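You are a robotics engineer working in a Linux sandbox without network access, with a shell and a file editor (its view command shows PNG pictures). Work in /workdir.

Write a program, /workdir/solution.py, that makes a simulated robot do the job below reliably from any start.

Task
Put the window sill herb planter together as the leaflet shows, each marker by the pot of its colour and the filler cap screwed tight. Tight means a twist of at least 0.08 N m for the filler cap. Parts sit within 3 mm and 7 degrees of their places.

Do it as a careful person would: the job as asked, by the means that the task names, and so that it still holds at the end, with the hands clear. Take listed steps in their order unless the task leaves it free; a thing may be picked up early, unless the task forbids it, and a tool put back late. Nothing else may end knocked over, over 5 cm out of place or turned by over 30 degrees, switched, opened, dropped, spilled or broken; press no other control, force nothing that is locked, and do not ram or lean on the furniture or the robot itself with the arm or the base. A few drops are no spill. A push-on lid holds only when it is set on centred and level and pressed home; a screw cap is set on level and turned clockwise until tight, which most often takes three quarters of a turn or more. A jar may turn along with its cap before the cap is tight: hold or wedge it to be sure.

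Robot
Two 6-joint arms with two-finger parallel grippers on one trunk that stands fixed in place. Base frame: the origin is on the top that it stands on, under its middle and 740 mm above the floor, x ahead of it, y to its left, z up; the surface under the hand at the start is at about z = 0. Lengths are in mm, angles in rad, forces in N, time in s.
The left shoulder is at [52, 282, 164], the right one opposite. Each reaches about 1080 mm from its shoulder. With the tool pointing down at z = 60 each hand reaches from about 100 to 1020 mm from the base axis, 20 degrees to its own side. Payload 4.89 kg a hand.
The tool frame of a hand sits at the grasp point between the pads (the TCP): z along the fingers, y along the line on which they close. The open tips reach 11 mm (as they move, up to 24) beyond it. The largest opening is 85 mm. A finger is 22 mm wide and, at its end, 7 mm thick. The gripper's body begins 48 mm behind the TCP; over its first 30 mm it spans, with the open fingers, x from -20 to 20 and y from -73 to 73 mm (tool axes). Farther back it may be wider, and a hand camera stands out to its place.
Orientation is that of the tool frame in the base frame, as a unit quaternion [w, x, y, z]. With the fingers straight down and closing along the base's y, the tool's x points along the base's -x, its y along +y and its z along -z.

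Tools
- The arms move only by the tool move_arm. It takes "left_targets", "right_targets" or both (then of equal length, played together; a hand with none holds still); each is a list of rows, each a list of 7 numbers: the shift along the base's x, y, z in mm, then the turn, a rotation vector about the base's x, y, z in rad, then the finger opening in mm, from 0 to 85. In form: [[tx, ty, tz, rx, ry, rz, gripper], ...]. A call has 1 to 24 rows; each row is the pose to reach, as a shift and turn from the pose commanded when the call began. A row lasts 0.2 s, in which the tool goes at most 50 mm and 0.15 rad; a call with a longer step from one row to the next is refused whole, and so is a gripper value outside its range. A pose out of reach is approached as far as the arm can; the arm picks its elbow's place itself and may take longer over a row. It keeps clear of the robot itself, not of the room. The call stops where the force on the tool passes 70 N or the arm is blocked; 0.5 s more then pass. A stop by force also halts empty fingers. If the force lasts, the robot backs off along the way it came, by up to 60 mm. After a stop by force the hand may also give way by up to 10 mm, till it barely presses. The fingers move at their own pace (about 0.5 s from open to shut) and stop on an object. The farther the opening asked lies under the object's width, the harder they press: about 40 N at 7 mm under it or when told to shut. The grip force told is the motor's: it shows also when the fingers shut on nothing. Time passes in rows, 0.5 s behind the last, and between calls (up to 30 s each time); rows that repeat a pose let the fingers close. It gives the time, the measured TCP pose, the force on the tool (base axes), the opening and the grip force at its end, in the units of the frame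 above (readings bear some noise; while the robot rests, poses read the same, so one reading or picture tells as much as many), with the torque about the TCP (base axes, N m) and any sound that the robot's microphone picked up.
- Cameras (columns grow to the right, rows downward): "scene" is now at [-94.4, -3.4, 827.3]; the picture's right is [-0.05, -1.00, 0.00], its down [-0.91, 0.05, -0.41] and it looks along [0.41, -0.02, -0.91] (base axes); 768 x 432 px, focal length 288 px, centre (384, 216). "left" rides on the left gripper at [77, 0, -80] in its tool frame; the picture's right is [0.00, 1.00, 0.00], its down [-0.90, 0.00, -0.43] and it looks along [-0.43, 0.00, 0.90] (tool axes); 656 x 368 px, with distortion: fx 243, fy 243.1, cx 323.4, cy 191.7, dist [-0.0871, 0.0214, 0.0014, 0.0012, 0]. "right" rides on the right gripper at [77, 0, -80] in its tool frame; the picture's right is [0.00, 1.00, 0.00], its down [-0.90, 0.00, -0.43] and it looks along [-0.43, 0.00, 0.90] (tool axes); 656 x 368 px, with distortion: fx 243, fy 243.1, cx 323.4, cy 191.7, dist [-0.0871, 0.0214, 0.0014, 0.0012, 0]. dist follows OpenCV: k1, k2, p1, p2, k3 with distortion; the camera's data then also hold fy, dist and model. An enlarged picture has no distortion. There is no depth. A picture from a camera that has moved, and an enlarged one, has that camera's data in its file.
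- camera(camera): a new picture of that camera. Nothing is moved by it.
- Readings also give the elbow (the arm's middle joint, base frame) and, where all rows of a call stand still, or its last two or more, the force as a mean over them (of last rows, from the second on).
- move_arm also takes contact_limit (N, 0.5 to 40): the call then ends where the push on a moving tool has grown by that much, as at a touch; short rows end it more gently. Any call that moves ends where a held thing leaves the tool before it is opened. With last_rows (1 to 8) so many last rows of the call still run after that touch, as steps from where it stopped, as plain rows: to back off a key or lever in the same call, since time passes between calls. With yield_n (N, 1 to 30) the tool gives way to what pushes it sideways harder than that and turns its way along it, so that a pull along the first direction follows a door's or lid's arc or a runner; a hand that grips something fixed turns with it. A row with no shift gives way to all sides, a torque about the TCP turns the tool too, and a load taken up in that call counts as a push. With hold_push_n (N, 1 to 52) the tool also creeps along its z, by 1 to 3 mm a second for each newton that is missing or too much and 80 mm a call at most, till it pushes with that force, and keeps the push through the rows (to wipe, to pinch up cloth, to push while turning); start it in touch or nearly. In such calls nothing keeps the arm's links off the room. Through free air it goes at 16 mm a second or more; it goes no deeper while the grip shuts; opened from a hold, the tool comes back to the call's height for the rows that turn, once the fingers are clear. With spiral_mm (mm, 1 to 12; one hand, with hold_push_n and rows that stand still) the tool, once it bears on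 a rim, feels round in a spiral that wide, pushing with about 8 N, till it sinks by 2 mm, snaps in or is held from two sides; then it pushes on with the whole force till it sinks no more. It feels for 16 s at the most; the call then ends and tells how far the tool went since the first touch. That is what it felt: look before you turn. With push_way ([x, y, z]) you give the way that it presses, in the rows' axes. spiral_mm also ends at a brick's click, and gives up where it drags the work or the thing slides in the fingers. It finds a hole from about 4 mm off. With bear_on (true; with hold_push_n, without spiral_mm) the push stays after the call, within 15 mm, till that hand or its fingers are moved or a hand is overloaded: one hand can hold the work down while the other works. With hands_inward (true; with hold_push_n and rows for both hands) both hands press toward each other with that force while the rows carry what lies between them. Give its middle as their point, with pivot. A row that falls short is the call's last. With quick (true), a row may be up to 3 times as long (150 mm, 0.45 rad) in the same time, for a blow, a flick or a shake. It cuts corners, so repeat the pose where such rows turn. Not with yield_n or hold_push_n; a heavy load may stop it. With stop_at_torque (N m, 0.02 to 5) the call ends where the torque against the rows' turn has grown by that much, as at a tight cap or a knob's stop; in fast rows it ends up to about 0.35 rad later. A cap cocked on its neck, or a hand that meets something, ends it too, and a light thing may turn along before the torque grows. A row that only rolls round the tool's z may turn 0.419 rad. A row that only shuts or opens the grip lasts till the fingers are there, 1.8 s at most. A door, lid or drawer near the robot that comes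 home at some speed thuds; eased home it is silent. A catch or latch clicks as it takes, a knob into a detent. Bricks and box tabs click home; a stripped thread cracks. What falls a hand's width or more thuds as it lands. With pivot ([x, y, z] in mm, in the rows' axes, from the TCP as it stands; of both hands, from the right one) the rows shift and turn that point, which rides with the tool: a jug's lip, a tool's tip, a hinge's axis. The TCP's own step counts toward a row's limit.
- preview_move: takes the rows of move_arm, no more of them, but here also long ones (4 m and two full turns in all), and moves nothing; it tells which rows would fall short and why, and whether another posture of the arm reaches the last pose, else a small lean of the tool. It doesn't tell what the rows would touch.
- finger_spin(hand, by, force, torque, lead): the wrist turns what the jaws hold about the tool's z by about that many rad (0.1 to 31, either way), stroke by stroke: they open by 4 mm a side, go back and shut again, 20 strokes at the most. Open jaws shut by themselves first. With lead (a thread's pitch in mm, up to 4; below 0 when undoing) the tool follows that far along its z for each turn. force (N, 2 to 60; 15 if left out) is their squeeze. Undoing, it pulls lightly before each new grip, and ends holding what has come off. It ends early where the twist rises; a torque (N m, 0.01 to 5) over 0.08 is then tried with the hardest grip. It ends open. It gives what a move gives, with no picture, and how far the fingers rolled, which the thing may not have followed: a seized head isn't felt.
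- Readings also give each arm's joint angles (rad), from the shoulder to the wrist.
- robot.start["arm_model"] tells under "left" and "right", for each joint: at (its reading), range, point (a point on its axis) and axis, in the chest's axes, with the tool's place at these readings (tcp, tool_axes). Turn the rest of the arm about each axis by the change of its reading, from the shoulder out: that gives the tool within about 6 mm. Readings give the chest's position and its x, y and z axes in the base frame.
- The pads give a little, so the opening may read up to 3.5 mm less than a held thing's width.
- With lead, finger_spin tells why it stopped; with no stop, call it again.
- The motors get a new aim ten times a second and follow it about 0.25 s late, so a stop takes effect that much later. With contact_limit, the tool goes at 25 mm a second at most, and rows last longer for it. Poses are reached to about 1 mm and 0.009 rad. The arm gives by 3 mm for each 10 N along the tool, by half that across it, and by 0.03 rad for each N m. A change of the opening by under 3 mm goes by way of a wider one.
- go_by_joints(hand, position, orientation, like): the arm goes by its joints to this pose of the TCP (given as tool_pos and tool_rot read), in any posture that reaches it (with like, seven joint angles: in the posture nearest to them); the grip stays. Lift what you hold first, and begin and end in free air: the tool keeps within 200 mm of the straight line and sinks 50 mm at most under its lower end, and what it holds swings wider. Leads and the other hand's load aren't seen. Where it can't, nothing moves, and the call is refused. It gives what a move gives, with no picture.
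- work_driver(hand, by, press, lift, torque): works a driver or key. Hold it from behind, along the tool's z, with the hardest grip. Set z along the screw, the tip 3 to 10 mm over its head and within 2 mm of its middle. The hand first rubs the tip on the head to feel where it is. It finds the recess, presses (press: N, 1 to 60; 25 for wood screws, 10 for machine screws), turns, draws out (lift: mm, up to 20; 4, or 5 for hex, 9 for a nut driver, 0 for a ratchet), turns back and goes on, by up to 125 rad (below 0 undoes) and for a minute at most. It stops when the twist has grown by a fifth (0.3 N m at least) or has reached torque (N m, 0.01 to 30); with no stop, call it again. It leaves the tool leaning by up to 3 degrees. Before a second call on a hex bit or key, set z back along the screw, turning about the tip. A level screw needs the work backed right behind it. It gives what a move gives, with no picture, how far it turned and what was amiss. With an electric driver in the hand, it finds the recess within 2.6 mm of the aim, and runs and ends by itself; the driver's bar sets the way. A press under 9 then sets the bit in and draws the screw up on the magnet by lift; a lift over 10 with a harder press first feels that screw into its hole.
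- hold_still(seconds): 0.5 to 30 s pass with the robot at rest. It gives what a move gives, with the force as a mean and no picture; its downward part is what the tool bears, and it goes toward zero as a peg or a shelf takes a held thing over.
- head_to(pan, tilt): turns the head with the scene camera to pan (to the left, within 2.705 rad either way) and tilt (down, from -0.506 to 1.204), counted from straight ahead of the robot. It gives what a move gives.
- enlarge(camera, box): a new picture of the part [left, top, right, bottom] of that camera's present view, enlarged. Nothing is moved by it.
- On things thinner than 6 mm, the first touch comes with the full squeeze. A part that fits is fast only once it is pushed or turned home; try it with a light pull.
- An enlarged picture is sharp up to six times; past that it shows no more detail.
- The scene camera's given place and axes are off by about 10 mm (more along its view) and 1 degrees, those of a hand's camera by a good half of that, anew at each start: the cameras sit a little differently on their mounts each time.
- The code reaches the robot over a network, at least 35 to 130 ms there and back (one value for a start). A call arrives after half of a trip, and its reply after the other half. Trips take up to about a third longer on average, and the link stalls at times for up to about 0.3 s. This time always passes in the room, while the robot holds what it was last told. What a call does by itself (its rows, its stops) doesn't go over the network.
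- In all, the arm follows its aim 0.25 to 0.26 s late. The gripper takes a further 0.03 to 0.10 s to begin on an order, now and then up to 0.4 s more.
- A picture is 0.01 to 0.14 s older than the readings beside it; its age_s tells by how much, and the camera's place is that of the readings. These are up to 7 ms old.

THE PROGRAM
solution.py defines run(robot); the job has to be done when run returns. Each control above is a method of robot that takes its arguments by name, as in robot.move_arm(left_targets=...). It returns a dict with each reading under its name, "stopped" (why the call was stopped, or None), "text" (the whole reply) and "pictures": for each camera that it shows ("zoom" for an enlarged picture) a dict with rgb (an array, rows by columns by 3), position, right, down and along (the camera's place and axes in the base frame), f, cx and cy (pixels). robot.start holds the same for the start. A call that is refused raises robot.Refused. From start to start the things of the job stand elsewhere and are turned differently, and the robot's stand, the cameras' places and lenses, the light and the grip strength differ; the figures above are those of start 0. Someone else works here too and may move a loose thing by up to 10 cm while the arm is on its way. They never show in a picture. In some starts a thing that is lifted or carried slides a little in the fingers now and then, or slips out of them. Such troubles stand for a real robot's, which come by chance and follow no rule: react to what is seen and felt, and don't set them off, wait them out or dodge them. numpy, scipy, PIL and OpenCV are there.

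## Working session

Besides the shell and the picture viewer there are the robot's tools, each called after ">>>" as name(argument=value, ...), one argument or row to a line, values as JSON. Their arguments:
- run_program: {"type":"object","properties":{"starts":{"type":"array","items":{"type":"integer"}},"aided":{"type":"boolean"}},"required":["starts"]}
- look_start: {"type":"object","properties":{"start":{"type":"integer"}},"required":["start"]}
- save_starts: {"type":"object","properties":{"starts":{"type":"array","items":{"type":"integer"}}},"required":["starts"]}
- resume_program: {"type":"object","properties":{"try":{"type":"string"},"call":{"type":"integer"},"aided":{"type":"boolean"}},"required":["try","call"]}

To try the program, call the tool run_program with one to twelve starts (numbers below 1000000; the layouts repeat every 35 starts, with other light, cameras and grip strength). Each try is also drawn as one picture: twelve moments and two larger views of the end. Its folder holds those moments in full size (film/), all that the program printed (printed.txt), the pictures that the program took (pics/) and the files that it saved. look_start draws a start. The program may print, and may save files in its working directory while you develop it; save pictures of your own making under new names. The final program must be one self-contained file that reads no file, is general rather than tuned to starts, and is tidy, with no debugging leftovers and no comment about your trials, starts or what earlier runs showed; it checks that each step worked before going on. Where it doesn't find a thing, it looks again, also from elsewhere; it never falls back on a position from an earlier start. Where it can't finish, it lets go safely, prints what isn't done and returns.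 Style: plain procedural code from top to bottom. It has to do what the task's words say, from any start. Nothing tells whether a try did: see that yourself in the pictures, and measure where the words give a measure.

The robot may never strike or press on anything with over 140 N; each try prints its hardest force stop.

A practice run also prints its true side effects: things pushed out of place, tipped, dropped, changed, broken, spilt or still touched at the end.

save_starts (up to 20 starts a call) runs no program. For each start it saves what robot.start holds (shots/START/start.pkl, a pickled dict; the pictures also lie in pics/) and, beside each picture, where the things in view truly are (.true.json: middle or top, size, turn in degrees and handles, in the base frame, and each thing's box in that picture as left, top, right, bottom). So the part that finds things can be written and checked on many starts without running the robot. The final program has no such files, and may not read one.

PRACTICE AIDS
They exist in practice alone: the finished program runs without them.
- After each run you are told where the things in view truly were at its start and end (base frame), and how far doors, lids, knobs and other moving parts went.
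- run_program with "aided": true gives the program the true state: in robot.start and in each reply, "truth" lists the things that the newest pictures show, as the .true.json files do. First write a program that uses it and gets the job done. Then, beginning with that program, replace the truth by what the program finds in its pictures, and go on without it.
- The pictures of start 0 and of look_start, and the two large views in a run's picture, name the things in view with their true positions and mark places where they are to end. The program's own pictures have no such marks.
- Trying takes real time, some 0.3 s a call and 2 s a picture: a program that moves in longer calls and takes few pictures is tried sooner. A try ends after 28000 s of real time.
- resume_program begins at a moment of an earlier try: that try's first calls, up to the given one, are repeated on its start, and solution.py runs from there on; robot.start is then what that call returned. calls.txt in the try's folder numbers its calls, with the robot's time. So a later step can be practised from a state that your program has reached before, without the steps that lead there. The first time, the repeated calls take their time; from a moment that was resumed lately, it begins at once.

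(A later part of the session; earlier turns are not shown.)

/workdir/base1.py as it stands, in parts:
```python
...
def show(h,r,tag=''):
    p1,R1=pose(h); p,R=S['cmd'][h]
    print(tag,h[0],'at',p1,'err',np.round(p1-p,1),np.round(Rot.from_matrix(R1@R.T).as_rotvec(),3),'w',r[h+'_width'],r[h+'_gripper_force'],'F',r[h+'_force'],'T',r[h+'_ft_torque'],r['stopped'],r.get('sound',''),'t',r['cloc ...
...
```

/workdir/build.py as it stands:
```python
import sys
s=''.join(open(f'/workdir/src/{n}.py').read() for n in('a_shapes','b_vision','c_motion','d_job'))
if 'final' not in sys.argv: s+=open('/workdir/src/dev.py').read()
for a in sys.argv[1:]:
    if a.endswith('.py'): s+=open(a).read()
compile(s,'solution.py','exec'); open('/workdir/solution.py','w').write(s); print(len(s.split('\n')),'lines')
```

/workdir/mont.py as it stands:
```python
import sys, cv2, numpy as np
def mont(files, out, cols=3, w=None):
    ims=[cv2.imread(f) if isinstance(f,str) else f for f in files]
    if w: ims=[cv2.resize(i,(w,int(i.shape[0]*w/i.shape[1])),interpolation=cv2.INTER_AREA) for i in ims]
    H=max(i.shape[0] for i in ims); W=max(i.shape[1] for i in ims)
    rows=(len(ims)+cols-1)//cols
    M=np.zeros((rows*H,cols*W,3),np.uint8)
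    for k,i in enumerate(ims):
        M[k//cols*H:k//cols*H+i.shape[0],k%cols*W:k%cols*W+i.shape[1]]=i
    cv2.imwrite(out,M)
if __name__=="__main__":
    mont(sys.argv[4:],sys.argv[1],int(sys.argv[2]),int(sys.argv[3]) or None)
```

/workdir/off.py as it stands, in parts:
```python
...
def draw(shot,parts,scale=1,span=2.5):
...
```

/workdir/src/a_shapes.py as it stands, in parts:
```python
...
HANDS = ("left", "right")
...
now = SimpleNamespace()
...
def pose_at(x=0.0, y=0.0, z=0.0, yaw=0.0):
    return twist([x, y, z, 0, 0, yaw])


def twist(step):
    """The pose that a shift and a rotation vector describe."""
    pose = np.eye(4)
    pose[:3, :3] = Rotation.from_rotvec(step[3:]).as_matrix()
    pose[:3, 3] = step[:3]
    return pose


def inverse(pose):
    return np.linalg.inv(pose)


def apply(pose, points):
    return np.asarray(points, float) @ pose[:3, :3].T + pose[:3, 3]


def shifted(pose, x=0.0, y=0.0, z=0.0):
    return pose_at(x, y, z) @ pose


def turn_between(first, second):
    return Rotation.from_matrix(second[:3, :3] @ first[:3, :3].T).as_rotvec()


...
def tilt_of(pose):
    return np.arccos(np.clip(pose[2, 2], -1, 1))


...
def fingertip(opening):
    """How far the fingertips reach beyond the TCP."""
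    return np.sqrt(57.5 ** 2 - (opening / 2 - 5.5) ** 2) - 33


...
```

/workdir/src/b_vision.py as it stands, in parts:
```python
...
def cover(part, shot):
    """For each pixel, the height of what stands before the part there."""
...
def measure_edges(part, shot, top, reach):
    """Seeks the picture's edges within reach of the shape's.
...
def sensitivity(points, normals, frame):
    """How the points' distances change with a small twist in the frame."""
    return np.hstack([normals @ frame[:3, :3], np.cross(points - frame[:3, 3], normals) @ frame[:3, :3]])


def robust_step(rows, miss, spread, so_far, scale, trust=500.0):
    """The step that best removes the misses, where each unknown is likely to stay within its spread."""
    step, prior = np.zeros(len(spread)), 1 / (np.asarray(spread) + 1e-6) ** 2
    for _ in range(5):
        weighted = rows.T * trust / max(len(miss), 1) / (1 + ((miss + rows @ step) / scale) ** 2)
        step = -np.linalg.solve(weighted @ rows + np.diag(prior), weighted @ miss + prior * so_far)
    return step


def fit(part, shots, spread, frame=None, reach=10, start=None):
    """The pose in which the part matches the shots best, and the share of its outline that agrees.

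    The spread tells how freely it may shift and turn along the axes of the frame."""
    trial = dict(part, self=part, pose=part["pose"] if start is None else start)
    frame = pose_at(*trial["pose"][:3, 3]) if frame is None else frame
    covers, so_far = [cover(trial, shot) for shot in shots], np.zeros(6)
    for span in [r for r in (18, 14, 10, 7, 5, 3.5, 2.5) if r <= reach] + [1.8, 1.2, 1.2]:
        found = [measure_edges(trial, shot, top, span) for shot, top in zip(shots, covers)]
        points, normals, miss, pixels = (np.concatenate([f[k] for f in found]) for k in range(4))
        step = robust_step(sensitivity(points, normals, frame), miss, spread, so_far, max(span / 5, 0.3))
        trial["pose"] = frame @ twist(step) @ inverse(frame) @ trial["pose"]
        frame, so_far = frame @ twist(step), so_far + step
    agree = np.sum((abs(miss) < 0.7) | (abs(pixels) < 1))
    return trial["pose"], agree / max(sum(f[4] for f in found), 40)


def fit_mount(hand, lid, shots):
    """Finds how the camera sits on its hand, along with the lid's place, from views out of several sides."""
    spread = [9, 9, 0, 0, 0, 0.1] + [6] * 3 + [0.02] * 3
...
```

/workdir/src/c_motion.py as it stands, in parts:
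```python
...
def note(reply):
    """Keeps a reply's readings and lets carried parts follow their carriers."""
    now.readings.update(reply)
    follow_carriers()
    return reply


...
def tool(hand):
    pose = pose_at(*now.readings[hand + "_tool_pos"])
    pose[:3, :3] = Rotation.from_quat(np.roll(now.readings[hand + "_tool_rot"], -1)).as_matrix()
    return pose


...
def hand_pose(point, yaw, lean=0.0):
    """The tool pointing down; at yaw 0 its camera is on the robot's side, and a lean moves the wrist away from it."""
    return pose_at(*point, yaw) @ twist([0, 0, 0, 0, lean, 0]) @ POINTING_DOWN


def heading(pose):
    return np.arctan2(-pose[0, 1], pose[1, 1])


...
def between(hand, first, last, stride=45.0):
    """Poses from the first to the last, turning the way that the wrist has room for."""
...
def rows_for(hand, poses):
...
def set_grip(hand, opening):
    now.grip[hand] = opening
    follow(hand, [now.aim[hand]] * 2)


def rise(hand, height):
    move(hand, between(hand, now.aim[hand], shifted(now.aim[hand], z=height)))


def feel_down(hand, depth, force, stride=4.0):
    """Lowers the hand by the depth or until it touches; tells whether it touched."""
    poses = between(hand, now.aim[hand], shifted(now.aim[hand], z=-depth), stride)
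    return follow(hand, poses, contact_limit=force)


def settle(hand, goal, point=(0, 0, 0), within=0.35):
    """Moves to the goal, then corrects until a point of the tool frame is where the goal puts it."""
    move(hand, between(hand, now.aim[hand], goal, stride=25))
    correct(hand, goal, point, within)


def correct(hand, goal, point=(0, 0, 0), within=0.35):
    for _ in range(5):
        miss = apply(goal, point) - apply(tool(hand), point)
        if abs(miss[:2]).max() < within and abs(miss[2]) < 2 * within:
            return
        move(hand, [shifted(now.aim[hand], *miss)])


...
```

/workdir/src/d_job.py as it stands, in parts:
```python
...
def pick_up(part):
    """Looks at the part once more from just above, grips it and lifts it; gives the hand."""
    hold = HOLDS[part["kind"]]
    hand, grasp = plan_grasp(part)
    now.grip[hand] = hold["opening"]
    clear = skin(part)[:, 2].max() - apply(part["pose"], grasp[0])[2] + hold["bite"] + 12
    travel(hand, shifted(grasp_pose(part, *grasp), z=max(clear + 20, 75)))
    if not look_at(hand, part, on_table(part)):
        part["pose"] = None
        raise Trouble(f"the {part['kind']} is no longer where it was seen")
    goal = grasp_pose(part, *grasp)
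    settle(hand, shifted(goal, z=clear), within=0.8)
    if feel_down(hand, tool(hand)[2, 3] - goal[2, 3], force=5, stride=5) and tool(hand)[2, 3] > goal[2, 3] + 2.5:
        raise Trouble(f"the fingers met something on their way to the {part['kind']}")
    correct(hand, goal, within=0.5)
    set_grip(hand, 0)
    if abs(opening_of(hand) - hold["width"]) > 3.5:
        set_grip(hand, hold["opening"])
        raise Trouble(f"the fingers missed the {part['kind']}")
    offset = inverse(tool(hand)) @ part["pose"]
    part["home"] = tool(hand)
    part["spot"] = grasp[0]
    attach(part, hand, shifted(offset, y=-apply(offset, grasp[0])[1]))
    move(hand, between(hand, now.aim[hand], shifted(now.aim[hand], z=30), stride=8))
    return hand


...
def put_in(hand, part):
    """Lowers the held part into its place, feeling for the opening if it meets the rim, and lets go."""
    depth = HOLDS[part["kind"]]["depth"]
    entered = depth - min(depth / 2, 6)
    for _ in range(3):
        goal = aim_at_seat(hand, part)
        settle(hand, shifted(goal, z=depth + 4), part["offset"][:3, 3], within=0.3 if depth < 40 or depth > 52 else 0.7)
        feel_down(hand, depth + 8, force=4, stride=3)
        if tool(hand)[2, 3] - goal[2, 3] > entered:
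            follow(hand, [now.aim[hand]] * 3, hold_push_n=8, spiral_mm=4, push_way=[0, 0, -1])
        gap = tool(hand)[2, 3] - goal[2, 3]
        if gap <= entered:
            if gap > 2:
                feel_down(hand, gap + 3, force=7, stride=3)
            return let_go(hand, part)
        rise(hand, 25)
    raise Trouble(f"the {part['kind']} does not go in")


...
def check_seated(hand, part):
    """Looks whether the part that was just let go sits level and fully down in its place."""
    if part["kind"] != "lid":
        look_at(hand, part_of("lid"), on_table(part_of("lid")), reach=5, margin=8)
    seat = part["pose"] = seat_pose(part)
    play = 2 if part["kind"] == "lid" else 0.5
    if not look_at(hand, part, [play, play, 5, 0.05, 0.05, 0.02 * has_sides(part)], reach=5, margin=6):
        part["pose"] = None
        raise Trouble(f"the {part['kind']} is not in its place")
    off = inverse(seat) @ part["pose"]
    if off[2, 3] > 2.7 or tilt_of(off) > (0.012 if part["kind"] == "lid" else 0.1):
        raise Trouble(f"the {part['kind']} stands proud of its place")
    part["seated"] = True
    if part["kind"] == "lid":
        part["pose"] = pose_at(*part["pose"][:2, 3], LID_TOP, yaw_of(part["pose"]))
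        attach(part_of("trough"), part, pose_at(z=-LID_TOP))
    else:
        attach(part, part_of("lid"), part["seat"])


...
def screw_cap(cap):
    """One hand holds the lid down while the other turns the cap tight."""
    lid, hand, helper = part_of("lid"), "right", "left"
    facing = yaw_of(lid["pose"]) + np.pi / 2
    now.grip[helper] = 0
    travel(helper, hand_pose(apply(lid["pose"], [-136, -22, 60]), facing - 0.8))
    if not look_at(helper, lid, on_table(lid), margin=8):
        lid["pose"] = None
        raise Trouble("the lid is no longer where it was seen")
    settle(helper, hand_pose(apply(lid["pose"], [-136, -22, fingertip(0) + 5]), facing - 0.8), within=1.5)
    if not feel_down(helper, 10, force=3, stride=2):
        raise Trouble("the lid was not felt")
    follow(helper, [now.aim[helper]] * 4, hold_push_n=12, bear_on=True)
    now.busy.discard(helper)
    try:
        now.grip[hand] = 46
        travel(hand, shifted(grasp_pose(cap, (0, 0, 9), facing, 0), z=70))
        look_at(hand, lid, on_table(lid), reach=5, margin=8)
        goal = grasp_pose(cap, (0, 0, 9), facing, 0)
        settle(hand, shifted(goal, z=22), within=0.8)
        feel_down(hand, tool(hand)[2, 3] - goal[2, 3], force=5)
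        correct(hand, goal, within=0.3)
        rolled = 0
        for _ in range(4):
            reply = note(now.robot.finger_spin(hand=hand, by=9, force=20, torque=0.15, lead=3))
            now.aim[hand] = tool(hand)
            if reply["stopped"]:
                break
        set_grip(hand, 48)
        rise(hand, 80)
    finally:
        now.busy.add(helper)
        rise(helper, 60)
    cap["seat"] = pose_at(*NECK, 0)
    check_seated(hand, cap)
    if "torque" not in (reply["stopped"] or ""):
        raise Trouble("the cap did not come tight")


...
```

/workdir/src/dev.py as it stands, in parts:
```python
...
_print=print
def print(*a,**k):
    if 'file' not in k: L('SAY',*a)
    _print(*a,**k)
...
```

```bash
cd /workdir && cut -c1-260 runs/013_start0/dev.txt; wc -l src/*.py
```

```text
[0 0s] INSTALL lid
[15 29s]  found lid err [-0.9 -4. ] dfoot -0.0 dyaw 0.3 tilt 0.0/0 true [219.0, 8.0, 13.0]
[22 42s]  mount left 0.97 [ 0.   1.7 -2.6] [ 0.1 -1.  14.1] lid [219.2   7.1] 86.34
[29 56s]  mount right 0.98 [-0.3  6.3 -2.5] [ 3.6 -4.2 -2.6] lid [219.3   8.2] 86.28
[29 56s]  found lid err [ 0.5 -0.2] dfoot -0.0 dyaw 0.3 tilt 0.0/0 true [219.0, 8.0, 13.0]
[29 56s]  found trough err [ 0.5 -0.4] dfoot -0.0 dyaw -179.7 tilt 0.0/0 true [387.0, -38.0, 33.0]
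[29 56s]  found holder err [ 0.4 -0. ] dfoot -0.0 dyaw 0.5 tilt 0.0/0 true [442.0, -310.0, 14.0]
[29 56s]  found cap err [ 0.8 -0.3] dfoot -0.0 tilt 0.0/0 true [202.0, -221.0, 8.0]
[29 56s]  found basil pot err [-0.  -1.2] dfoot -0.0 tilt 0.0/0 true [525.0, 325.0, 51.0]
[29 56s]  found sage pot err [ 1.2 -1.2] dfoot -0.0 tilt 0.0/0 true [414.0, 193.0, 51.0]
[29 56s]  found chives pot err [ 1.1 -1.6] dfoot -0.0 tilt 0.0/0 true [335.0, 189.0, 54.0]
[29 56s]  found cup err [ 1.2 -1. ] dfoot -0.0 tilt 0.0/0 true [339.0, 291.0, 30.0]
[29 56s]  found cup err [ 1.  -0.9] dfoot -0.0 tilt 0.0/0 true [161.0, 225.0, 30.0]
[29 56s]  found cup err [ 1.  -1.8] dfoot -0.0 tilt 0.0/0 true [62.0, 230.0, 30.0]
[29 56s]  plan lid [219.5   7.8  13. ] right (8, 10, -3) yaw 0 lean 0
[31 71s]   look r lid OK [1.0, 1.0] moved [-0.1  0.6 -0. ] err [0.5 0.4] dfoot -0.0 dyaw 0.2 tilt 0.0/0 true [219.0, 8.0, 13.0] # 12
[33 73s]     move_arm r {'contact_limit': 5} [210.6  16.8  26.4] w 62.4 F [0.2, -1.6, 0.0] [] 
[36 79s]   gripped 30.5 39.1
[39 86s]   hold lid [0.94] w 30.5 moved [ 1.8  0.1 -0. ] err [ 1.3 -0.2] dfoot -0.2 dyaw 0.4 tilt 0.2/0 true [413.0, -38.0, 196.0] # 13
[40 86s]   look r trough OK [1.0, 0.94] moved [ 0.2  0.5 -0. ] err [0.7 0.1] dfoot -0.0 dyaw -179.7 tilt 0.0/0 true [387.0, -38.0, 33.0] # 14
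[42 88s]   hold lid [0.8] w 30.5 moved [-0.5  0.   0.2] err [1. 0.] dfoot -0.3 dyaw 0.4 tilt 0.2/0 true [386.0, -38.0, 88.0] # 15
[42 88s]   goal [397.1 -45.8  85.5] yaw 1
[44 89s]     move_arm r {'contact_limit': 4} [397.5 -45.6  85.9] w 30.5 F [-0.6, -0.5, -0.4] [] TOUCH
[47 94s]   look r lid OK [0.9, 0.9] moved [ 0.2  0.3 -0.5] err [0.9 0.4] dfoot -0.6 dyaw 0.3 tilt 0.1/0 true [387.0, -38.0, 72.0] # 16
[47 94s] INSTALL cap
[47 94s]  plan cap [ 202.8 -221.3   -0. ] right (0, 0, 10) yaw 15 lean 0.26
[49 97s]   look r cap OK [0.94, 0.94] moved [-0.1  0.3 -0. ] err [0.7 0.1] dfoot -0.0 tilt 0.0/0 true [202.0, -221.0, 8.0] # 17
[51 99s]     move_arm r {'contact_limit': 5} [ 206.8 -220.    27.9] w 48.8 F [0.0, -0.1, 0.3] [] 
[53 104s]   gripped 31.5 39.6
[55 106s]   hold cap [0.98] w 31.5 moved [-0.1 -0.   0.1] err [ 0.5 -0.4] dfoot 0.9 tilt 0.7/0 true [371.0, -151.0, 123.0] # 18
[56 106s]   look r lid OK [0.91, 0.91] moved [-0.1 -0.6  0. ] err [ 0.8 -0.3] dfoot -0.0 dyaw 0.3 tilt 0.0/0 true [387.0, -38.0, 72.0] # 19
[58 107s]   hold cap [0.9] w 31.5 moved [-0.3 -0.1  0. ] err [ 0.2 -0.5] dfoot -0.4 tilt 2.1/1 true [372.0, -152.0, 100.0] # 20
[59 107s]   look r lid OK [0.89, 0.89] moved [-0.2 -0.1 -0. ] err [ 0.6 -0.3] dfoot -0.0 dyaw 0.3 tilt 0.0/0 true [387.0, -38.0, 72.0] # 21
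[59 107s]   goal [ 375.6 -151.6  105.9] yaw 1
[66 113s]     move_arm r {'contact_limit': 4} [ 375.7 -149.5  112.2] w 31.2 F [-0.6, 0.3, -0.4] [] TOUCH
[67 114s]     move_arm r {'hold_push_n': 8, 'spiral_mm': 4, 'push_way': [0, 0, -1]} [ 375.3 -152.   106.1] w 31.2 F [0.8, -0.3, 1.2] ['the right tool went since the first touch: [-0.4, -2.4, -5.7]', 'stopped in row 3 (right hand): it sank and bears again, or i
[70 121s]   look r lid OK [0.96, 0.96] moved [ 0.1 -0.4  0. ] err [0.7 0.2] dfoot -0.0 dyaw 0.2 tilt 0.0/0 true [387.0, -39.0, 72.0] # 22
[71 121s]   look r cap OK [0.77, 0.86] moved [-0.6  0.1  3.2] err [ 0.4 -0.1] dfoot 2.8 tilt 1.4/0 true [371.0, -152.0, 86.0] # 23
[71 121s] SAY cap: the cap stands proud of its place
[71 121s] INSTALL cap
[71 121s]  plan cap [ 371.5 -152.    81.2] right (0, 0, 10) yaw 15 lean 0
[73 124s]   look r cap OK [0.84, 0.84] moved [-0.5 -0.2 -0. ] err [-0.1 -0.3] dfoot 2.8 tilt 1.4/0 true [371.0, -152.0, 86.0] # 24
[76 126s]     move_arm r {'contact_limit': 5} [ 370.2 -151.6  107.2] w 48.2 F [0.1, 0.4, 0.0] [] 
[79 131s]   gripped 32.0 40.1
[81 133s]   hold cap [0.9] w 32.0 moved [ 0.9  0.3 -2.2] err [-0.   0.3] dfoot 0.5 tilt 0.4/2 true [374.0, -152.0, 121.0] # 25
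[82 133s]   look r lid FAIL [0.11, 0.1] moved [-0.7 -2.4  0. ] err [-27.    3.9] dfoot -28.0 dyaw 13.4 tilt 0.0/2 true [414.0, -45.0, 104.0] # 26
[82 133s] SAY cap: the lid is no longer where it was seen
[82 133s] INSTALL cap
[89 148s]  found lid None
[89 148s]  found holder err [ 1.2 -1. ] dfoot -0.0 dyaw 0.6 tilt 0.0/0 true [442.0, -310.0, 14.0]
[89 148s]  found basil pot err [ 0.4 -0.9] dfoot -0.0 tilt 0.0/0 true [525.0, 325.0, 51.0]
[89 148s]  found sage pot err [ 0.2 -0.6] dfoot -0.0 tilt 0.0/0 true [414.0, 193.0, 51.0]
[89 148s]  found chives pot err [ 1.2 -1.4] dfoot -0.0 tilt 0.0/0 true [335.0, 189.0, 54.0]
[89 148s]  found cup err [ 0.1 -0.5] dfoot -0.0 tilt 0.0/0 true [339.0, 291.0, 30.0]
[89 148s]  found cup err [ 1.2 -1.5] dfoot -0.0 tilt 0.0/0 true [161.0, 225.0, 30.0]
[89 148s]  found cup err [ 1.1 -1.8] dfoot -0.0 tilt 0.0/0 true [62.0, 230.0, 30.0]
[89 148s] SAY cap: the lid was not found
[89 148s] INSTALL cap
[95 163s]  found lid None
[95 163s]  found holder err [ 1.2 -1.4] dfoot -0.0 dyaw 0.5 tilt 0.0/0 true [442.0, -310.0, 14.0]
[95 163s]  found basil pot err [-0.1 -1. ] dfoot -0.0 tilt 0.0/0 true [525.0, 325.0, 51.0]
[95 163s]  found sage pot err [ 0.5 -0.9] dfoot -0.0 tilt 0.0/0 true [414.0, 193.0, 51.0]
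[95 163s]  found chives pot err [-2.4 -1. ] dfoot -0.0 tilt 0.0/0 true [335.0, 189.0, 54.0]
[95 163s]  found cup err [ 0.1 -0.5] dfoot -0.0 tilt 0.0/0 true [339.0, 291.0, 30.0]
[95 163s]  found cup err [ 1.1 -1.6] dfoot -0.0 tilt 0.0/0 true [161.0, 225.0, 30.0]
[95 163s]  found cup err [ 0.9 -2. ] dfoot -0.0 tilt 0.0/0 true [62.0, 230.0, 30.0]
[95 163s] SAY cap: the lid was not found
[95 163s] INSTALL cap
[101 178s]  found lid None
[101 178s]  found holder err [ 0.8 -0.5] dfoot -0.0 dyaw 0.9 tilt 0.0/0 true [442.0, -310.0, 14.0]
[101 178s]  found basil pot err [-0.1 -1.3] dfoot -0.0 tilt 0.0/0 true [525.0, 325.0, 51.0]
[101 178s]  found sage pot err [ 0.4 -0.8] dfoot -0.0 tilt 0.0/0 true [414.0, 193.0, 51.0]
[101 178s]  found chives pot err [ 4.4 -3.7] dfoot -0.0 tilt 0.0/0 true [335.0, 189.0, 54.0]
[101 178s]  found cup err [-0.  -0.7] dfoot -0.0 tilt 0.0/0 true [339.0, 291.0, 30.0]
[101 178s]  found cup err [ 1.2 -1.7] dfoot -0.0 tilt 0.0/0 true [161.0, 225.0, 30.0]
[101 178s]  found cup err [ 1.1 -1.8] dfoot -0.0 tilt 0.0/0 true [62.0, 230.0, 30.0]
[101 178s] SAY cap: the lid was not found
[102 186s] SAY Not done: cap, cap, tube, stick, cup, cup, cup, basil pot, sage pot, chives pot, basil marker, sage marker, chives marker
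[102 186s] real 245
  173 src/a_shapes.py
  326 src/b_vision.py
  261 src/c_motion.py
  409 src/d_job.py
   77 src/dev.py
 1246 total
```

```bash
cd /workdir && cat > x1.py <<'E'
def run(robot):
    now.robot, now.readings, now.parts = robot, dict(robot.start), []
    now.aim = {hand: tool(hand) for hand in HANDS}; now.grip={h:85 for h in HANDS}
    h='right'; f=open('x.txt','w')
    def raw(poses,**k):
        note(robot.move_arm(right_targets=rows_for(h,poses),**k)); now.aim[h]=poses[-1]
    def rep(tag,g): _print(f'{tag:8s} cmd',now.aim[h][:3,3]-g[:3,3],'meas',tool(h)[:3,3]-g[:3,3],'rot',turn_between(g,tool(h))*1000,file=f)
    g=hand_pose([375,-150,200],0)
    raw(between(h,now.aim[h],g)); rep('long',g)
    raw([g]*3); rep('wait',g)
    for ax in (1,0):
        for d in (.5,1,1.5,2,2.5,2,1.5,1,.5,0,-.5,-1,-1.5,0):
            v=np.zeros(3); v[ax]=d; raw([shifted(g,*v)]); rep('step',g)
    for z in (-12,-30,0,-5):
        g2=shifted(g,z=z); raw(between(h,now.aim[h],g2,3),contact_limit=4); rep('down',g2)
E
python3 build.py x1.py
```

```text
1262 lines
```

>>> run_program(
  starts=[0],
  aided=true,
)

```text
start 0: the program ran to its end; ended at 33 s after 34 calls; force stops 0; side effects: none; picture: runs/014_start0/film.png
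truly, at the start (base frame, mm): planter trough middle [387.0, -38.0, 33.0], turned -89.0 degrees; planter lid middle [219.0, 8.0, 13.0], turned 86.0 degrees; wick cup middle [161.0, 225.0, 30.0], turned -105.0 degrees; basil pot middle [525.0, 325.0, 51.0], turned 157.0 degrees; basil marker middle [412.0, -309.0, 30.0], turned -92.0 degrees; wick cup middle [339.0, 291.0, 30.0], turned -142.0 degrees; sage pot middle [414.0, 193.0, 51.0], turned -56.0 degrees; sage marker middle [411.0, -364.0, 30.0], turned -92.0 degrees; wick cup middle [62.0, 230.0, 30.0], turned 79.0 degrees; chives pot middle [335.0, 189.0, 54.0], turned -5.0 degrees; chives marker middle [414.0, -254.0, 30.0], turned -92.0 degrees; gauge tube middle [473.0, -276.0, 49.0], turned -92.0 degrees; float stick middle [471.0, -346.0, 56.0], turned -92.0 degrees; filler cap middle [202.0, -221.0, 8.0], turned -102.0 degrees; leaflet middle [585.0, 21.0, 133.0], turned -88.0 degrees; parts holder middle [442.0, -310.0, 14.0], turned -92.0 degrees
truly, at the end (base frame, mm): planter trough middle [387.0, -38.0, 33.0], turned -89.0 degrees; planter lid middle [219.0, 8.0, 13.0], turned 86.0 degrees; wick cup middle [161.0, 225.0, 30.0], turned -105.0 degrees; basil pot middle [525.0, 325.0, 51.0], turned 157.0 degrees; basil marker middle [412.0, -309.0, 30.0], turned -92.0 degrees; wick cup middle [339.0, 291.0, 30.0], turned -142.0 degrees; sage pot middle [414.0, 193.0, 51.0], turned -56.0 degrees; sage marker middle [411.0, -364.0, 30.0], turned -92.0 degrees; wick cup middle [62.0, 230.0, 30.0], turned 79.0 degrees; chives pot middle [335.0, 189.0, 54.0], turned -5.0 degrees; chives marker middle [414.0, -254.0, 30.0], turned -92.0 degrees; gauge tube middle [473.0, -276.0, 49.0], turned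 -92.0 degrees; float stick middle [471.0, -346.0, 56.0], turned -92.0 degrees; filler cap middle [202.0, -221.0, 8.0], turned -102.0 degrees; parts holder middle [442.0, -310.0, 14.0], turned -92.0 degrees; leaflet middle [585.0, 21.0, 133.0], turned -88.0 degrees
```

```bash
cd /workdir && cat runs/014_start0/x.txt
```

```text
long     cmd [0. 0. 0.] meas [-2.2  0.4  0.2] rot [-2. -4. -2.]
wait     cmd [0. 0. 0.] meas [-1.4  0.3  0.5] rot [ 0.  0. -2.]
step     cmd [0.  0.5 0. ] meas [-0.6  0.   0.5] rot [0. 0. 0.]
step     cmd [0. 1. 0.] meas [-0.6  1.2  0.6] rot [0. 0. 0.]
step     cmd [0.  1.5 0. ] meas [-0.6  1.1  0.6] rot [0. 0. 0.]
step     cmd [0. 2. 0.] meas [-0.5  2.3 -0.5] rot [0. 0. 0.]
step     cmd [0.  2.5 0. ] meas [-0.6  3.3 -0.4] rot [0. 0. 0.]
step     cmd [0. 2. 0.] meas [ 0.7  3.3 -0.6] rot [0. 0. 0.]
step     cmd [0.  1.5 0. ] meas [ 0.5  2.2 -0.6] rot [ 0.  0. -2.]
step     cmd [0. 1. 0.] meas [ 0.6  1.3 -0.6] rot [0. 0. 0.]
step     cmd [0.  0.5 0. ] meas [ 0.6  1.3 -0.6] rot [0. 0. 0.]
step     cmd [0. 0. 0.] meas [ 0.6  1.3 -0.6] rot [0. 0. 0.]
step     cmd [ 0.  -0.5  0. ] meas [ 0.2  0.3 -0.4] rot [0. 0. 0.]
step     cmd [ 0. -1.  0.] meas [ 0.2  0.4 -0.4] rot [0. 0. 0.]
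step     cmd [ 0.  -1.5  0. ] meas [ 0.4 -0.6  0.5] rot [0. 0. 0.]
step     cmd [0. 0. 0.] meas [0.4 0.9 0. ] rot [ 0.  0. -2.]
step     cmd [0.5 0.  0. ] meas [0.4 0.9 0. ] rot [0. 0. 0.]
step     cmd [1. 0. 0.] meas [ 1.7  0.6 -0.2] rot [0. 0. 0.]
step     cmd [1.5 0.  0. ] meas [ 1.7  0.6 -0.1] rot [0. 0. 0.]
step     cmd [2. 0. 0.] meas [2.6 0.9 0. ] rot [0. 0. 0.]
step     cmd [2.5 0.  0. ] meas [2.6 0.9 0.1] rot [0. 0. 0.]
step     cmd [2. 0. 0.] meas [2.6 0.9 0.1] rot [0. 0. 0.]
step     cmd [1.5 0.  0. ] meas [2.6 0.9 0.1] rot [0. 0. 0.]
step     cmd [1. 0. 0.] meas [ 1.5  0.8 -0.1] rot [0. 0. 0.]
step     cmd [0.5 0.  0. ] meas [ 1.5  0.7 -0.1] rot [0. 0. 0.]
step     cmd [0. 0. 0.] meas [0.5 0.9 0. ] rot [0. 0. 0.]
step     cmd [-0.5  0.   0. ] meas [-0.6  1.  -0.2] rot [0. 0. 0.]
step     cmd [-1.  0.  0.] meas [-0.6  1.  -0.2] rot [0. 0. 0.]
step     cmd [-1.5  0.   0. ] meas [-1.6  0.1 -0.2] rot [0. 0. 0.]
step     cmd [0. 0. 0.] meas [ 0.   0.  -0.2] rot [0. 0. 0.]
down     cmd [0. 0. 0.] meas [-0.4  0.   0.1] rot [0. 0. 0.]
down     cmd [0. 0. 0.] meas [ 0.4  0.2 -0.7] rot [ 0.  0. -2.]
down     cmd [0. 0. 0.] meas [1.1 0.9 0.1] rot [0. 0. 0.]
down     cmd [0. 0. 0.] meas [1.  0.7 1.1] rot [0. 0. 0.]
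```

```bash
cd /workdir
cat > ed.py <<'E'
def sub(name, old, new, count=1):
    p=f'/workdir/src/{name}.py'; s=open(p).read()
    assert s.count(old)>=1, ('missing', old[:60])
    assert count!=1 or s.count(old)==1, ('multiple', old[:60])
    open(p,'w').write(s.replace(old,new))
def fn(name, func, new):
    import re
    p=f'/workdir/src/{name}.py'; s=open(p).read()
    m=re.search(r'^def '+func+r'\(.*?(?=^\S|\Z)', s[:], re.S|re.M) 
    start=s.index('def '+func+'('); rest=s[start:]; lines=rest.split('\n'); k=1
    while k<len(lines) and (lines[k]=='' or lines[k][0]==' '): k+=1
    while lines[k-1]=='': k-=1
    end=start+len('\n'.join(lines[:k]))
    open(p,'w').write(s[:start]+new.strip('\n')+s[end:])
E
python3 - <<'E'
from ed import *
fn('b_vision','fit','''
def fit(part, shots, spread, frame=None, reach=10, start=None):
    """The pose in which the part matches the shots best, and the share of its outline that agrees.

    The spread tells how freely it may shift and turn along the axes of the frame. A seventh
    unknown lets blur widen the whole outline, so that this is not taken for nearness."""
    trial = dict(part, self=part, pose=part["pose"] if start is None else start)
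    frame = pose_at(*trial["pose"][:3, 3]) if frame is None else frame
    covers, so_far = [cover(trial, shot) for shot in shots], np.zeros(7)
    for span in [r for r in (18, 14, 10, 7, 5, 3.5, 2.5) if r <= reach] + [1.8, 1.2, 1.2]:
        found = [measure_edges(trial, shot, top, span) for shot, top in zip(shots, covers)]
        points, normals, miss, pixels = (np.concatenate([f[k] for f in found]) for k in range(4))
        rows = np.column_stack([sensitivity(points, normals, frame), np.ones(len(miss))])
        step = robust_step(rows, miss + so_far[6], [*spread, 0.3], so_far, max(span / 5, 0.3))
        trial["pose"] = frame @ twist(step[:6]) @ inverse(frame) @ trial["pose"]
        frame, so_far = frame @ twist(step[:6]), so_far + step
    agree = np.sum((abs(miss) < 0.7) | (abs(pixels) < 1))
    return trial["pose"], agree / max(sum(f[4] for f in found), 40)
''')
sub('c_motion','point=(0, 0, 0), within=0.35','point=(0, 0, 0), within=0.6',2)
sub('c_motion','''    for _ in range(5):
        miss''','''    for _ in range(3):
        miss''')
sub('d_job',', within=0.3 if depth < 40 or depth > 52 else 0.7)',')')
sub('d_job','correct(hand, goal, within=0.5)','correct(hand, goal, within=0.8)')
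sub('d_job','correct(hand, goal, within=0.3)','correct(hand, goal)')
sub('d_job','''within=0.8)
    if feel''','''within=1.5)
    if feel''')
sub('d_job','z=depth + 4), part','z=depth + 3), part')
sub('d_job','''    if off[2, 3] > 2.7 or tilt_of(off) > (0.012 if part["kind"] == "lid" else 0.1):''','''    if part["kind"] != "cap" and (off[2, 3] > 3.5 or tilt_of(off) > (0.012 if part["kind"] == "lid" else 0.11)):''')
sub('d_job','''        set_grip(hand, 48)
        rise(hand, 80)
''','''        set_grip(hand, 48)
        rise(hand, 24)
        set_grip(hand, 0)
        feel_down(hand, 16, force=3, stride=2)
        print("cap top", tool(hand)[2, 3] - fingertip(0), np.degrees(heading(tool(hand)) - facing))
        now.grip[hand] = 48
        rise(hand, 70)
''')
E
python3 build.py
```

```text
1254 lines
```

>>> run_program(
  starts=[0],
  aided=true,
)

```text
start 0: the program ran to its end; ended at 368 s after 269 calls; force stops 0; side effects: none; picture: runs/015_start0/film.png
truly, at the start (base frame, mm): planter trough middle [387.0, -38.0, 33.0], turned -89.0 degrees; planter lid middle [219.0, 8.0, 13.0], turned 86.0 degrees; wick cup middle [161.0, 225.0, 30.0], turned -105.0 degrees; basil pot middle [525.0, 325.0, 51.0], turned 157.0 degrees; basil marker middle [412.0, -309.0, 30.0], turned -92.0 degrees; wick cup middle [339.0, 291.0, 30.0], turned -142.0 degrees; sage pot middle [414.0, 193.0, 51.0], turned -56.0 degrees; sage marker middle [411.0, -364.0, 30.0], turned -92.0 degrees; wick cup middle [62.0, 230.0, 30.0], turned 79.0 degrees; chives pot middle [335.0, 189.0, 54.0], turned -5.0 degrees; chives marker middle [414.0, -254.0, 30.0], turned -92.0 degrees; gauge tube middle [473.0, -276.0, 49.0], turned -92.0 degrees; float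 stick middle [471.0, -346.0, 56.0], turned -92.0 degrees; filler cap middle [202.0, -221.0, 8.0], turned -102.0 degrees; leaflet middle [585.0, 21.0, 133.0], turned -88.0 degrees; parts holder middle [442.0, -310.0, 14.0], turned -92.0 degrees
truly, at the end (base frame, mm): planter trough middle [387.0, -39.0, 33.0], turned -89.0 degrees; planter lid middle [387.0, -39.0, 72.0], turned -89.0 degrees; wick cup middle [161.0, 225.0, 30.0], turned -105.0 degrees; basil pot middle [525.0, 325.0, 51.0], turned 157.0 degrees; basil marker middle [412.0, -309.0, 30.0], turned -92.0 degrees; wick cup middle [339.0, 291.0, 30.0], turned -142.0 degrees; sage pot middle [414.0, 193.0, 51.0], turned -56.0 degrees; sage marker middle [411.0, -364.0, 30.0], turned -92.0 degrees; wick cup middle [62.0, 230.0, 30.0], turned 79.0 degrees; chives pot middle [335.0, 189.0, 54.0], turned -5.0 degrees; chives marker middle [414.0, -254.0, 30.0], turned -92.0 degrees; gauge tube middle [417.0, -151.0, 60.0], turned -126.0 degrees; float stick middle [416.0, -151.0, 72.0], turned -95.0 degrees; filler cap middle [372.0, -152.0, 80.0], turned -109.0 degrees; door panel middle [296.0, 497.0, 74.0], turned -90.0 degrees; panel holder middle [261.0, 497.0, 14.0], turned -90.0 degrees
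cap top 88.16364791498327 44.53449037354479
stick: the stick stands proud of its place
stick: the stick stands proud of its place
stick: the stick stands proud of its place
stick: the stick stands proud of its place
stick: the stick stands proud of its place
Not done: stick, cup, cup, cup, basil pot, sage pot, chives pot, basil marker, sage marker, chives marker
```

```bash
cd /workdir && sed -n '/INSTALL cap/,/SAY stick/p' runs/015_start0/dev.txt | cut -c1-220 | grep -v "look r lid" | head -50; cat > show.py <<'E'
"""python3 show.py RUN id id ... : overlays of logged fits"""
from off import *
def load(run):
    d=pickle.load(open(f'/workdir/runs/{run}/dev.pkl','rb')); now.gain=d['gain']; now.mount=d['mount']; now.calibrated=set(HANDS); now.unknown=d['unknown']; return d
def shot_of(d,i):
    s=dict(d['pics'][i]); s['rgb']=cv2.imdecode(s['png'],1).astype(np.float32)*now.gain[s['hand']]; return s
def setup(d,f):
    now.parts=[dict(p,carrier=None) for p in f['parts']]; return now.parts[f['index']], shot_of(d,f['shot'])
if __name__=='__main__':
    ims=[]
    for a in sys.argv[1:]:
        if '_' in a: d=load(a); continue
        fs=[f for f in d['fits'] if f['shot']==int(a)]
        if fs:
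            part,s=setup(d,fs[0]); part['pose']=part['pose'] if part['pose'] is not None else fs[0]['init']; im=draw(s,[part])
        else: im=np.ascontiguousarray(np.clip(shot_of(d,int(a))['rgb']*1.15,0,255).astype(np.uint8)[...,::-1])
        cv2.putText(im,a,(4,16),0,.6,(255,255,255),2); ims.append(im)
    mont(ims,'/workdir/v/m.png',min(3,len(ims)),520)
E
```

```text
[49 91s] INSTALL cap
[49 91s]  plan cap [ 203.  -221.1   -0. ] right (0, 0, 10) yaw 15 lean 0.26
[51 94s]   look r cap OK [0.95, 0.95] moved [-0.7 -0.  -0. ] err [ 0.3 -0.1] dfoot -0.0 tilt 0.0/0 true [202.0, -221.0, 8.0] # 17
[53 95s]     move_arm r {'contact_limit': 5} [ 205.8 -220.6   26.5] w 48.5 F [-0.2, 0.9, -0.2] [] 
[55 100s]   gripped 31.6 39.6
[57 102s]   hold cap [0.98] w 31.6 moved [-0.1  0.1 -0. ] err [0.3 0.1] dfoot 0.0 tilt 0.3/0 true [371.0, -151.0, 125.0] # 18
[60 104s]   hold cap [0.98] w 31.6 moved [-0.5  0.1  0.1] err [0.5 0.2] dfoot -0.1 tilt 2.0/0 true [370.0, -153.0, 102.0] # 20
[61 104s]   goal [ 374.5 -152.   104.4] yaw 1
[63 105s]     move_arm r {'contact_limit': 4} [ 375.2 -152.5  104.8] w 31.0 F [0.7, -0.5, 0.4] [] TOUCH
[67 109s]   look r cap OK [0.95, 0.86] moved [ 2.   0.1 -1.7] err [1.2 0.4] dfoot -3.3 tilt 6.1/0 true [372.0, -153.0, 86.0] # 23
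[67 109s] SCREW
[70 116s]   look l lid OK [1.0, 1.0] moved [-1.  -0.8 -0. ] err [-0.4 -1.1] dfoot -0.0 dyaw 0.1 tilt 0.0/0 true [387.0, -39.0, 72.0] # 24
[73 118s]     move_arm l {'contact_limit': 3} [362.5  96.8  95.8] w 0.0 F [-0.9, 0.9, 0.1] [] TOUCH
[74 120s]     move_arm l {'hold_push_n': 12, 'bear_on': True} [362.5  96.8  95.8] w 0.0 F [-2.7, 1.1, 10.9] [] 
[79 126s]     move_arm r {'contact_limit': 5} [ 373.4 -151.6  103.1] w 46.2 F [0.6, 0.2, -0.5] [] 
[82 129s]     finger_spin r {'hand': 'right', 'by': 9, 'force': 20, 'torque': 0.15, 'lead': 3} [ 372.2 -153.   100.2] w 47.2 F [0.5, 1.1, -0.3] ['fingers rolled: 9.006', 'strokes: 5'] 
[83 168s]     finger_spin r {'hand': 'right', 'by': 9, 'force': 20, 'torque': 0.15, 'lead': 3} [ 371.8 -153.3   99.3] w 46.9 F [0.9, 0.3, -0.7] ['fingers rolled: 3.665', 'strokes: 4', 'stopped: the twist at the wrist ros
[87 198s]     move_arm r {'contact_limit': 3} [ 371.4 -153.8  112.4] w 0.2 F [-1.1, -0.4, 0.4] [] TOUCH
[87 200s] SAY cap top 88.16364791498327 44.53449037354479
[91 202s]   look r cap OK [0.57, 0.93] moved [ 1.8  1.6 -3.5] err [1.2 0.9] dfoot -5.3 tilt 6.5/0 true [373.0, -153.0, 80.0] # 27
[91 202s] INSTALL tube
[92 206s]  plan tube [ 473.3 -276.1    8. ] right (0, 0, 68) yaw 45 lean 0
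[94 208s]   look r tube OK [0.83, 0.83] moved [0.4 0.3 0. ] err [0.7 0.2] dfoot -0.0 tilt 0.0/0 true [473.0, -276.0, 49.0] # 28
[97 210s]     move_arm r {'contact_limit': 5} [ 471.2 -276.2   88.4] w 37.9 F [0.6, 0.1, -0.1] [] 
[100 216s]   gripped 20.1 39.8
[102 219s]   hold tube [0.82] w 20.1 moved [1.  0.3 1. ] err [ 0.5 -0.1] dfoot 0.8 tilt 1.1/1 true [416.0, -149.0, 145.0] # 29
[106 221s]   hold tube [0.79] w 20.1 moved [-4.3  0.4 -0.4] err [-0.1  0.1] dfoot -0.2 tilt 3.1/1 true [417.0, -152.0, 120.0] # 31
[107 221s]   goal [ 417.  -151.7   98.7] yaw 1
[109 222s]     move_arm r {'contact_limit': 4} [ 417.1 -151.   152.3] w 20.1 F [-0.3, -0.6, 1.1] [] TOUCH
[110 223s]     move_arm r {'hold_push_n': 8, 'spiral_mm': 4, 'push_way': [0, 0, -1]} [ 413.7 -150.5   99.8] w 20.1 F [0.0, -0.1, 1.2] ['the right tool went since the first touch: [-3.5, 0.4, -52.4]', 'stopped in row 3 (r
[114 239s]   look r tube OK [0.91, 0.91] moved [0.1 0.5 2.9] err [-0.7  0.4] dfoot 2.7 tilt 1.6/0 true [415.0, -151.0, 60.0] # 34
[114 239s] INSTALL stick
[114 239s]  plan stick [ 471.3 -346.1    8. ] right (0, 0, 87) yaw 345 lean 0
[116 241s]   look r stick OK [0.99, 0.98] moved [-0.3  0.6 -0. ] err [0.  0.5] dfoot 0.0 tilt 0.0/0 true [471.0, -346.0, 56.0] # 35
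[118 243s]     move_arm r {'contact_limit': 5} [ 470.6 -345.4  108.4] w 29.1 F [0.8, 0.0, 0.1] [] 
[121 248s]   gripped 12.8 40.0
[123 251s]   hold stick [0.88] w 12.8 moved [1.1 0.1 0. ] err [-0.5  0.1] dfoot 0.4 tilt 0.6/0 true [415.0, -151.0, 181.0] # 36
[128 254s]   hold stick [0.9] w 12.8 moved [-0.3 -0.1 -0.4] err [0.7 0.5] dfoot -0.2 tilt 0.2/1 true [415.0, -151.0, 156.0] # 38
[129 254s]   goal [ 416.1 -151.3  126.8] yaw 1
[134 257s]     move_arm r {'contact_limit': 4} [ 415.8 -151.7  142.6] w 12.8 F [-0.3, -0.4, 0.6] [] 
[135 262s]     move_arm r {'contact_limit': 4} [ 416.8 -151.6  126.7] w 12.8 F [-0.1, 0.2, 0.0] [] TOUCH
[139 267s]   look r stick OK [1.0, 1.0] moved [ 0.4 -0.1  4.1] err [-1.1  0.6] dfoot 4.0 tilt 1.6/0 true [415.0, -152.0, 72.0] # 41
[139 267s] SAY stick: the stick stands proud of its place
```

```bash
cd /workdir && python3 show.py 015_start0 23 27 29 31 34 41
```

```text
(no output)
```

View /workdir/v/m.png

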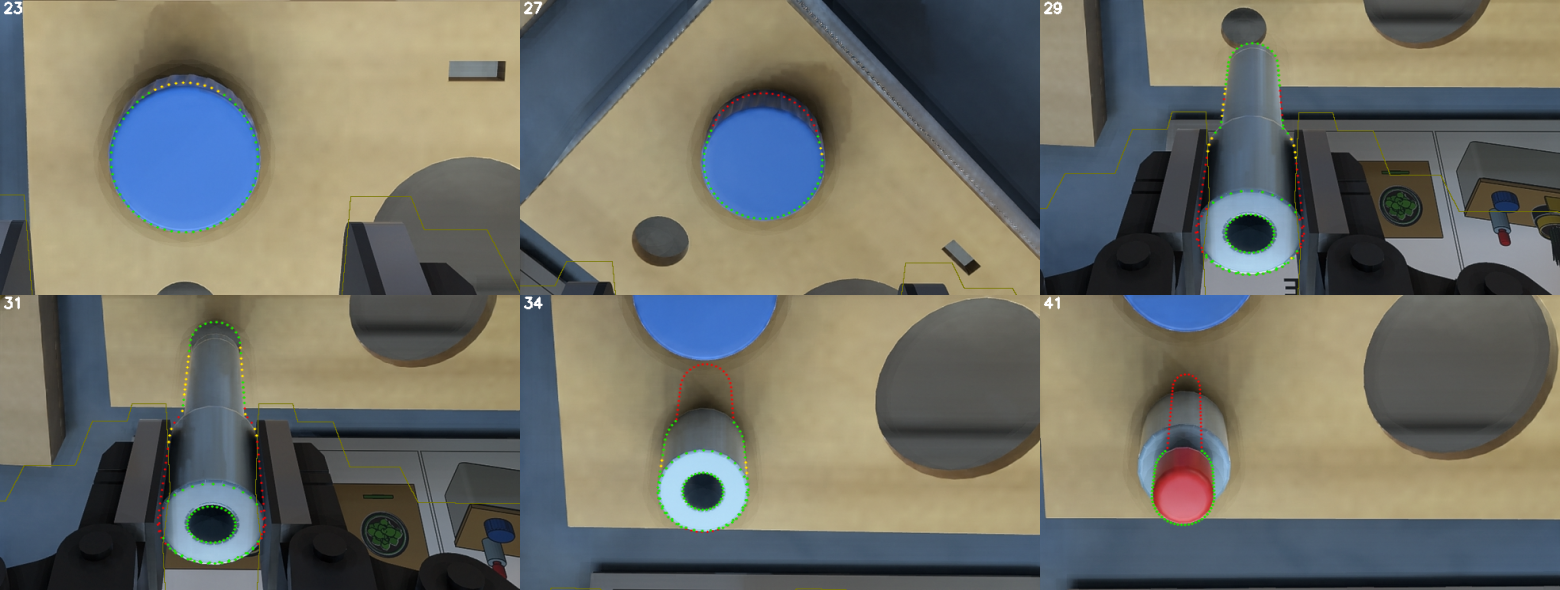

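```bash
cd /workdir && cat > t14.py <<'E'
from show import *
d=load('015_start0')
for i in (28,29,35,36,38,17,18):
    f=[f for f in d['fits'] if f['shot']==i][0]; part,s=setup(d,f)
    p,n,m,px,nv=measure_edges(part,s,cover(part,s),2.0); loc=apply(inverse(part['pose']),p); r=np.hypot(*loc[:,:2].T)
    out=[]
    for z0,z1 in ((-1,.5),(.5,8),(8,15.5),(15.5,25),(25,40),(40,52),(52,54),(54,76),(76,80.5),(80.5,81.5),(81.5,94.5),(94.5,96)):
        for big in (0,1):
            k=(loc[:,2]>z0)&(loc[:,2]<=z1)&((r>7)==big)
            if k.sum()>1: out.append(f'z{z1:g} r{np.median(r[k]):.1f}{-np.median(m[k]):+.2f}({k.sum()})')
    print(i,part['kind'],*out)
ims=[]
for i,b in((29,(30,230,170,330)),(36,(0,373,190,400)),(18,(0,373,150,500))):
    s=shot_of(d,i); im=np.clip(s['rgb']*1.3,0,255).astype(np.uint8)[b[0]:b[1],b[2]:b[3],::-1]; ims.append(cv2.resize(im,None,fx=500/im.shape[0],fy=500/im.shape[0],interpolation=cv2.INTER_CUBIC))
cv2.imwrite('v/m.png',np.hstack(ims))
E
python3 t14.py
```

```text
28 tube z25 r8.0-0.17(2) z40 r8.0+0.00(3) z54 r10.3+0.19(8) z76 r10.3+0.26(13) z80.5 r10.3+0.14(2) z81.5 r4.6-0.03(32) z81.5 r10.0+0.38(44)
29 tube z0.5 r8.0-0.14(13) z8 r8.0-0.37(4) z15.5 r8.0-0.37(4) z25 r8.0-0.94(5) z40 r8.0-0.56(4) z54 r10.3+0.58(8) z76 r10.3+0.98(2) z81.5 r4.6+0.01(32) z81.5 r10.0-0.11(37)
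35 stick z25 r4.0-0.04(5) z40 r4.0-0.13(9) z52 r4.0-0.19(6) z76 r4.0-0.16(8) z80.5 r6.3-0.29(14) z94.5 r6.3+0.10(14) z96 r6.3-0.15(26)
36 stick z0.5 r4.0-0.14(7) z8 r4.0-0.18(4) z15.5 r4.0-0.11(4) z25 r4.0-0.11(6) z40 r4.0-0.08(7) z52 r4.0-0.11(7) z54 r4.0-0.17(2) z76 r4.0-0.06(13) z80.5 r6.3-0.50(13) z94.5 r6.3-0.36(5) z96 r6.3-0.25(11)
38 stick z0.5 r4.0-0.17(7) z8 r4.0-0.12(4) z15.5 r4.0-0.11(4) z25 r4.0-0.14(5) z40 r4.0-0.14(9) z52 r4.0-0.11(8) z54 r4.0-0.17(2) z76 r4.0-0.10(11) z80.5 r6.3-0.51(13) z94.5 r6.3-0.27(7) z96 r6.3-0.21(14)
17 cap z0.5 r15.7+0.17(21) z15.5 r15.7+0.51(2) z25 r15.7+0.26(39)
18 cap z0.5 r15.7+0.07(20) z8 r15.7-0.22(4) z15.5 r15.7-0.42(2) z25 r15.7+0.10(24)
```

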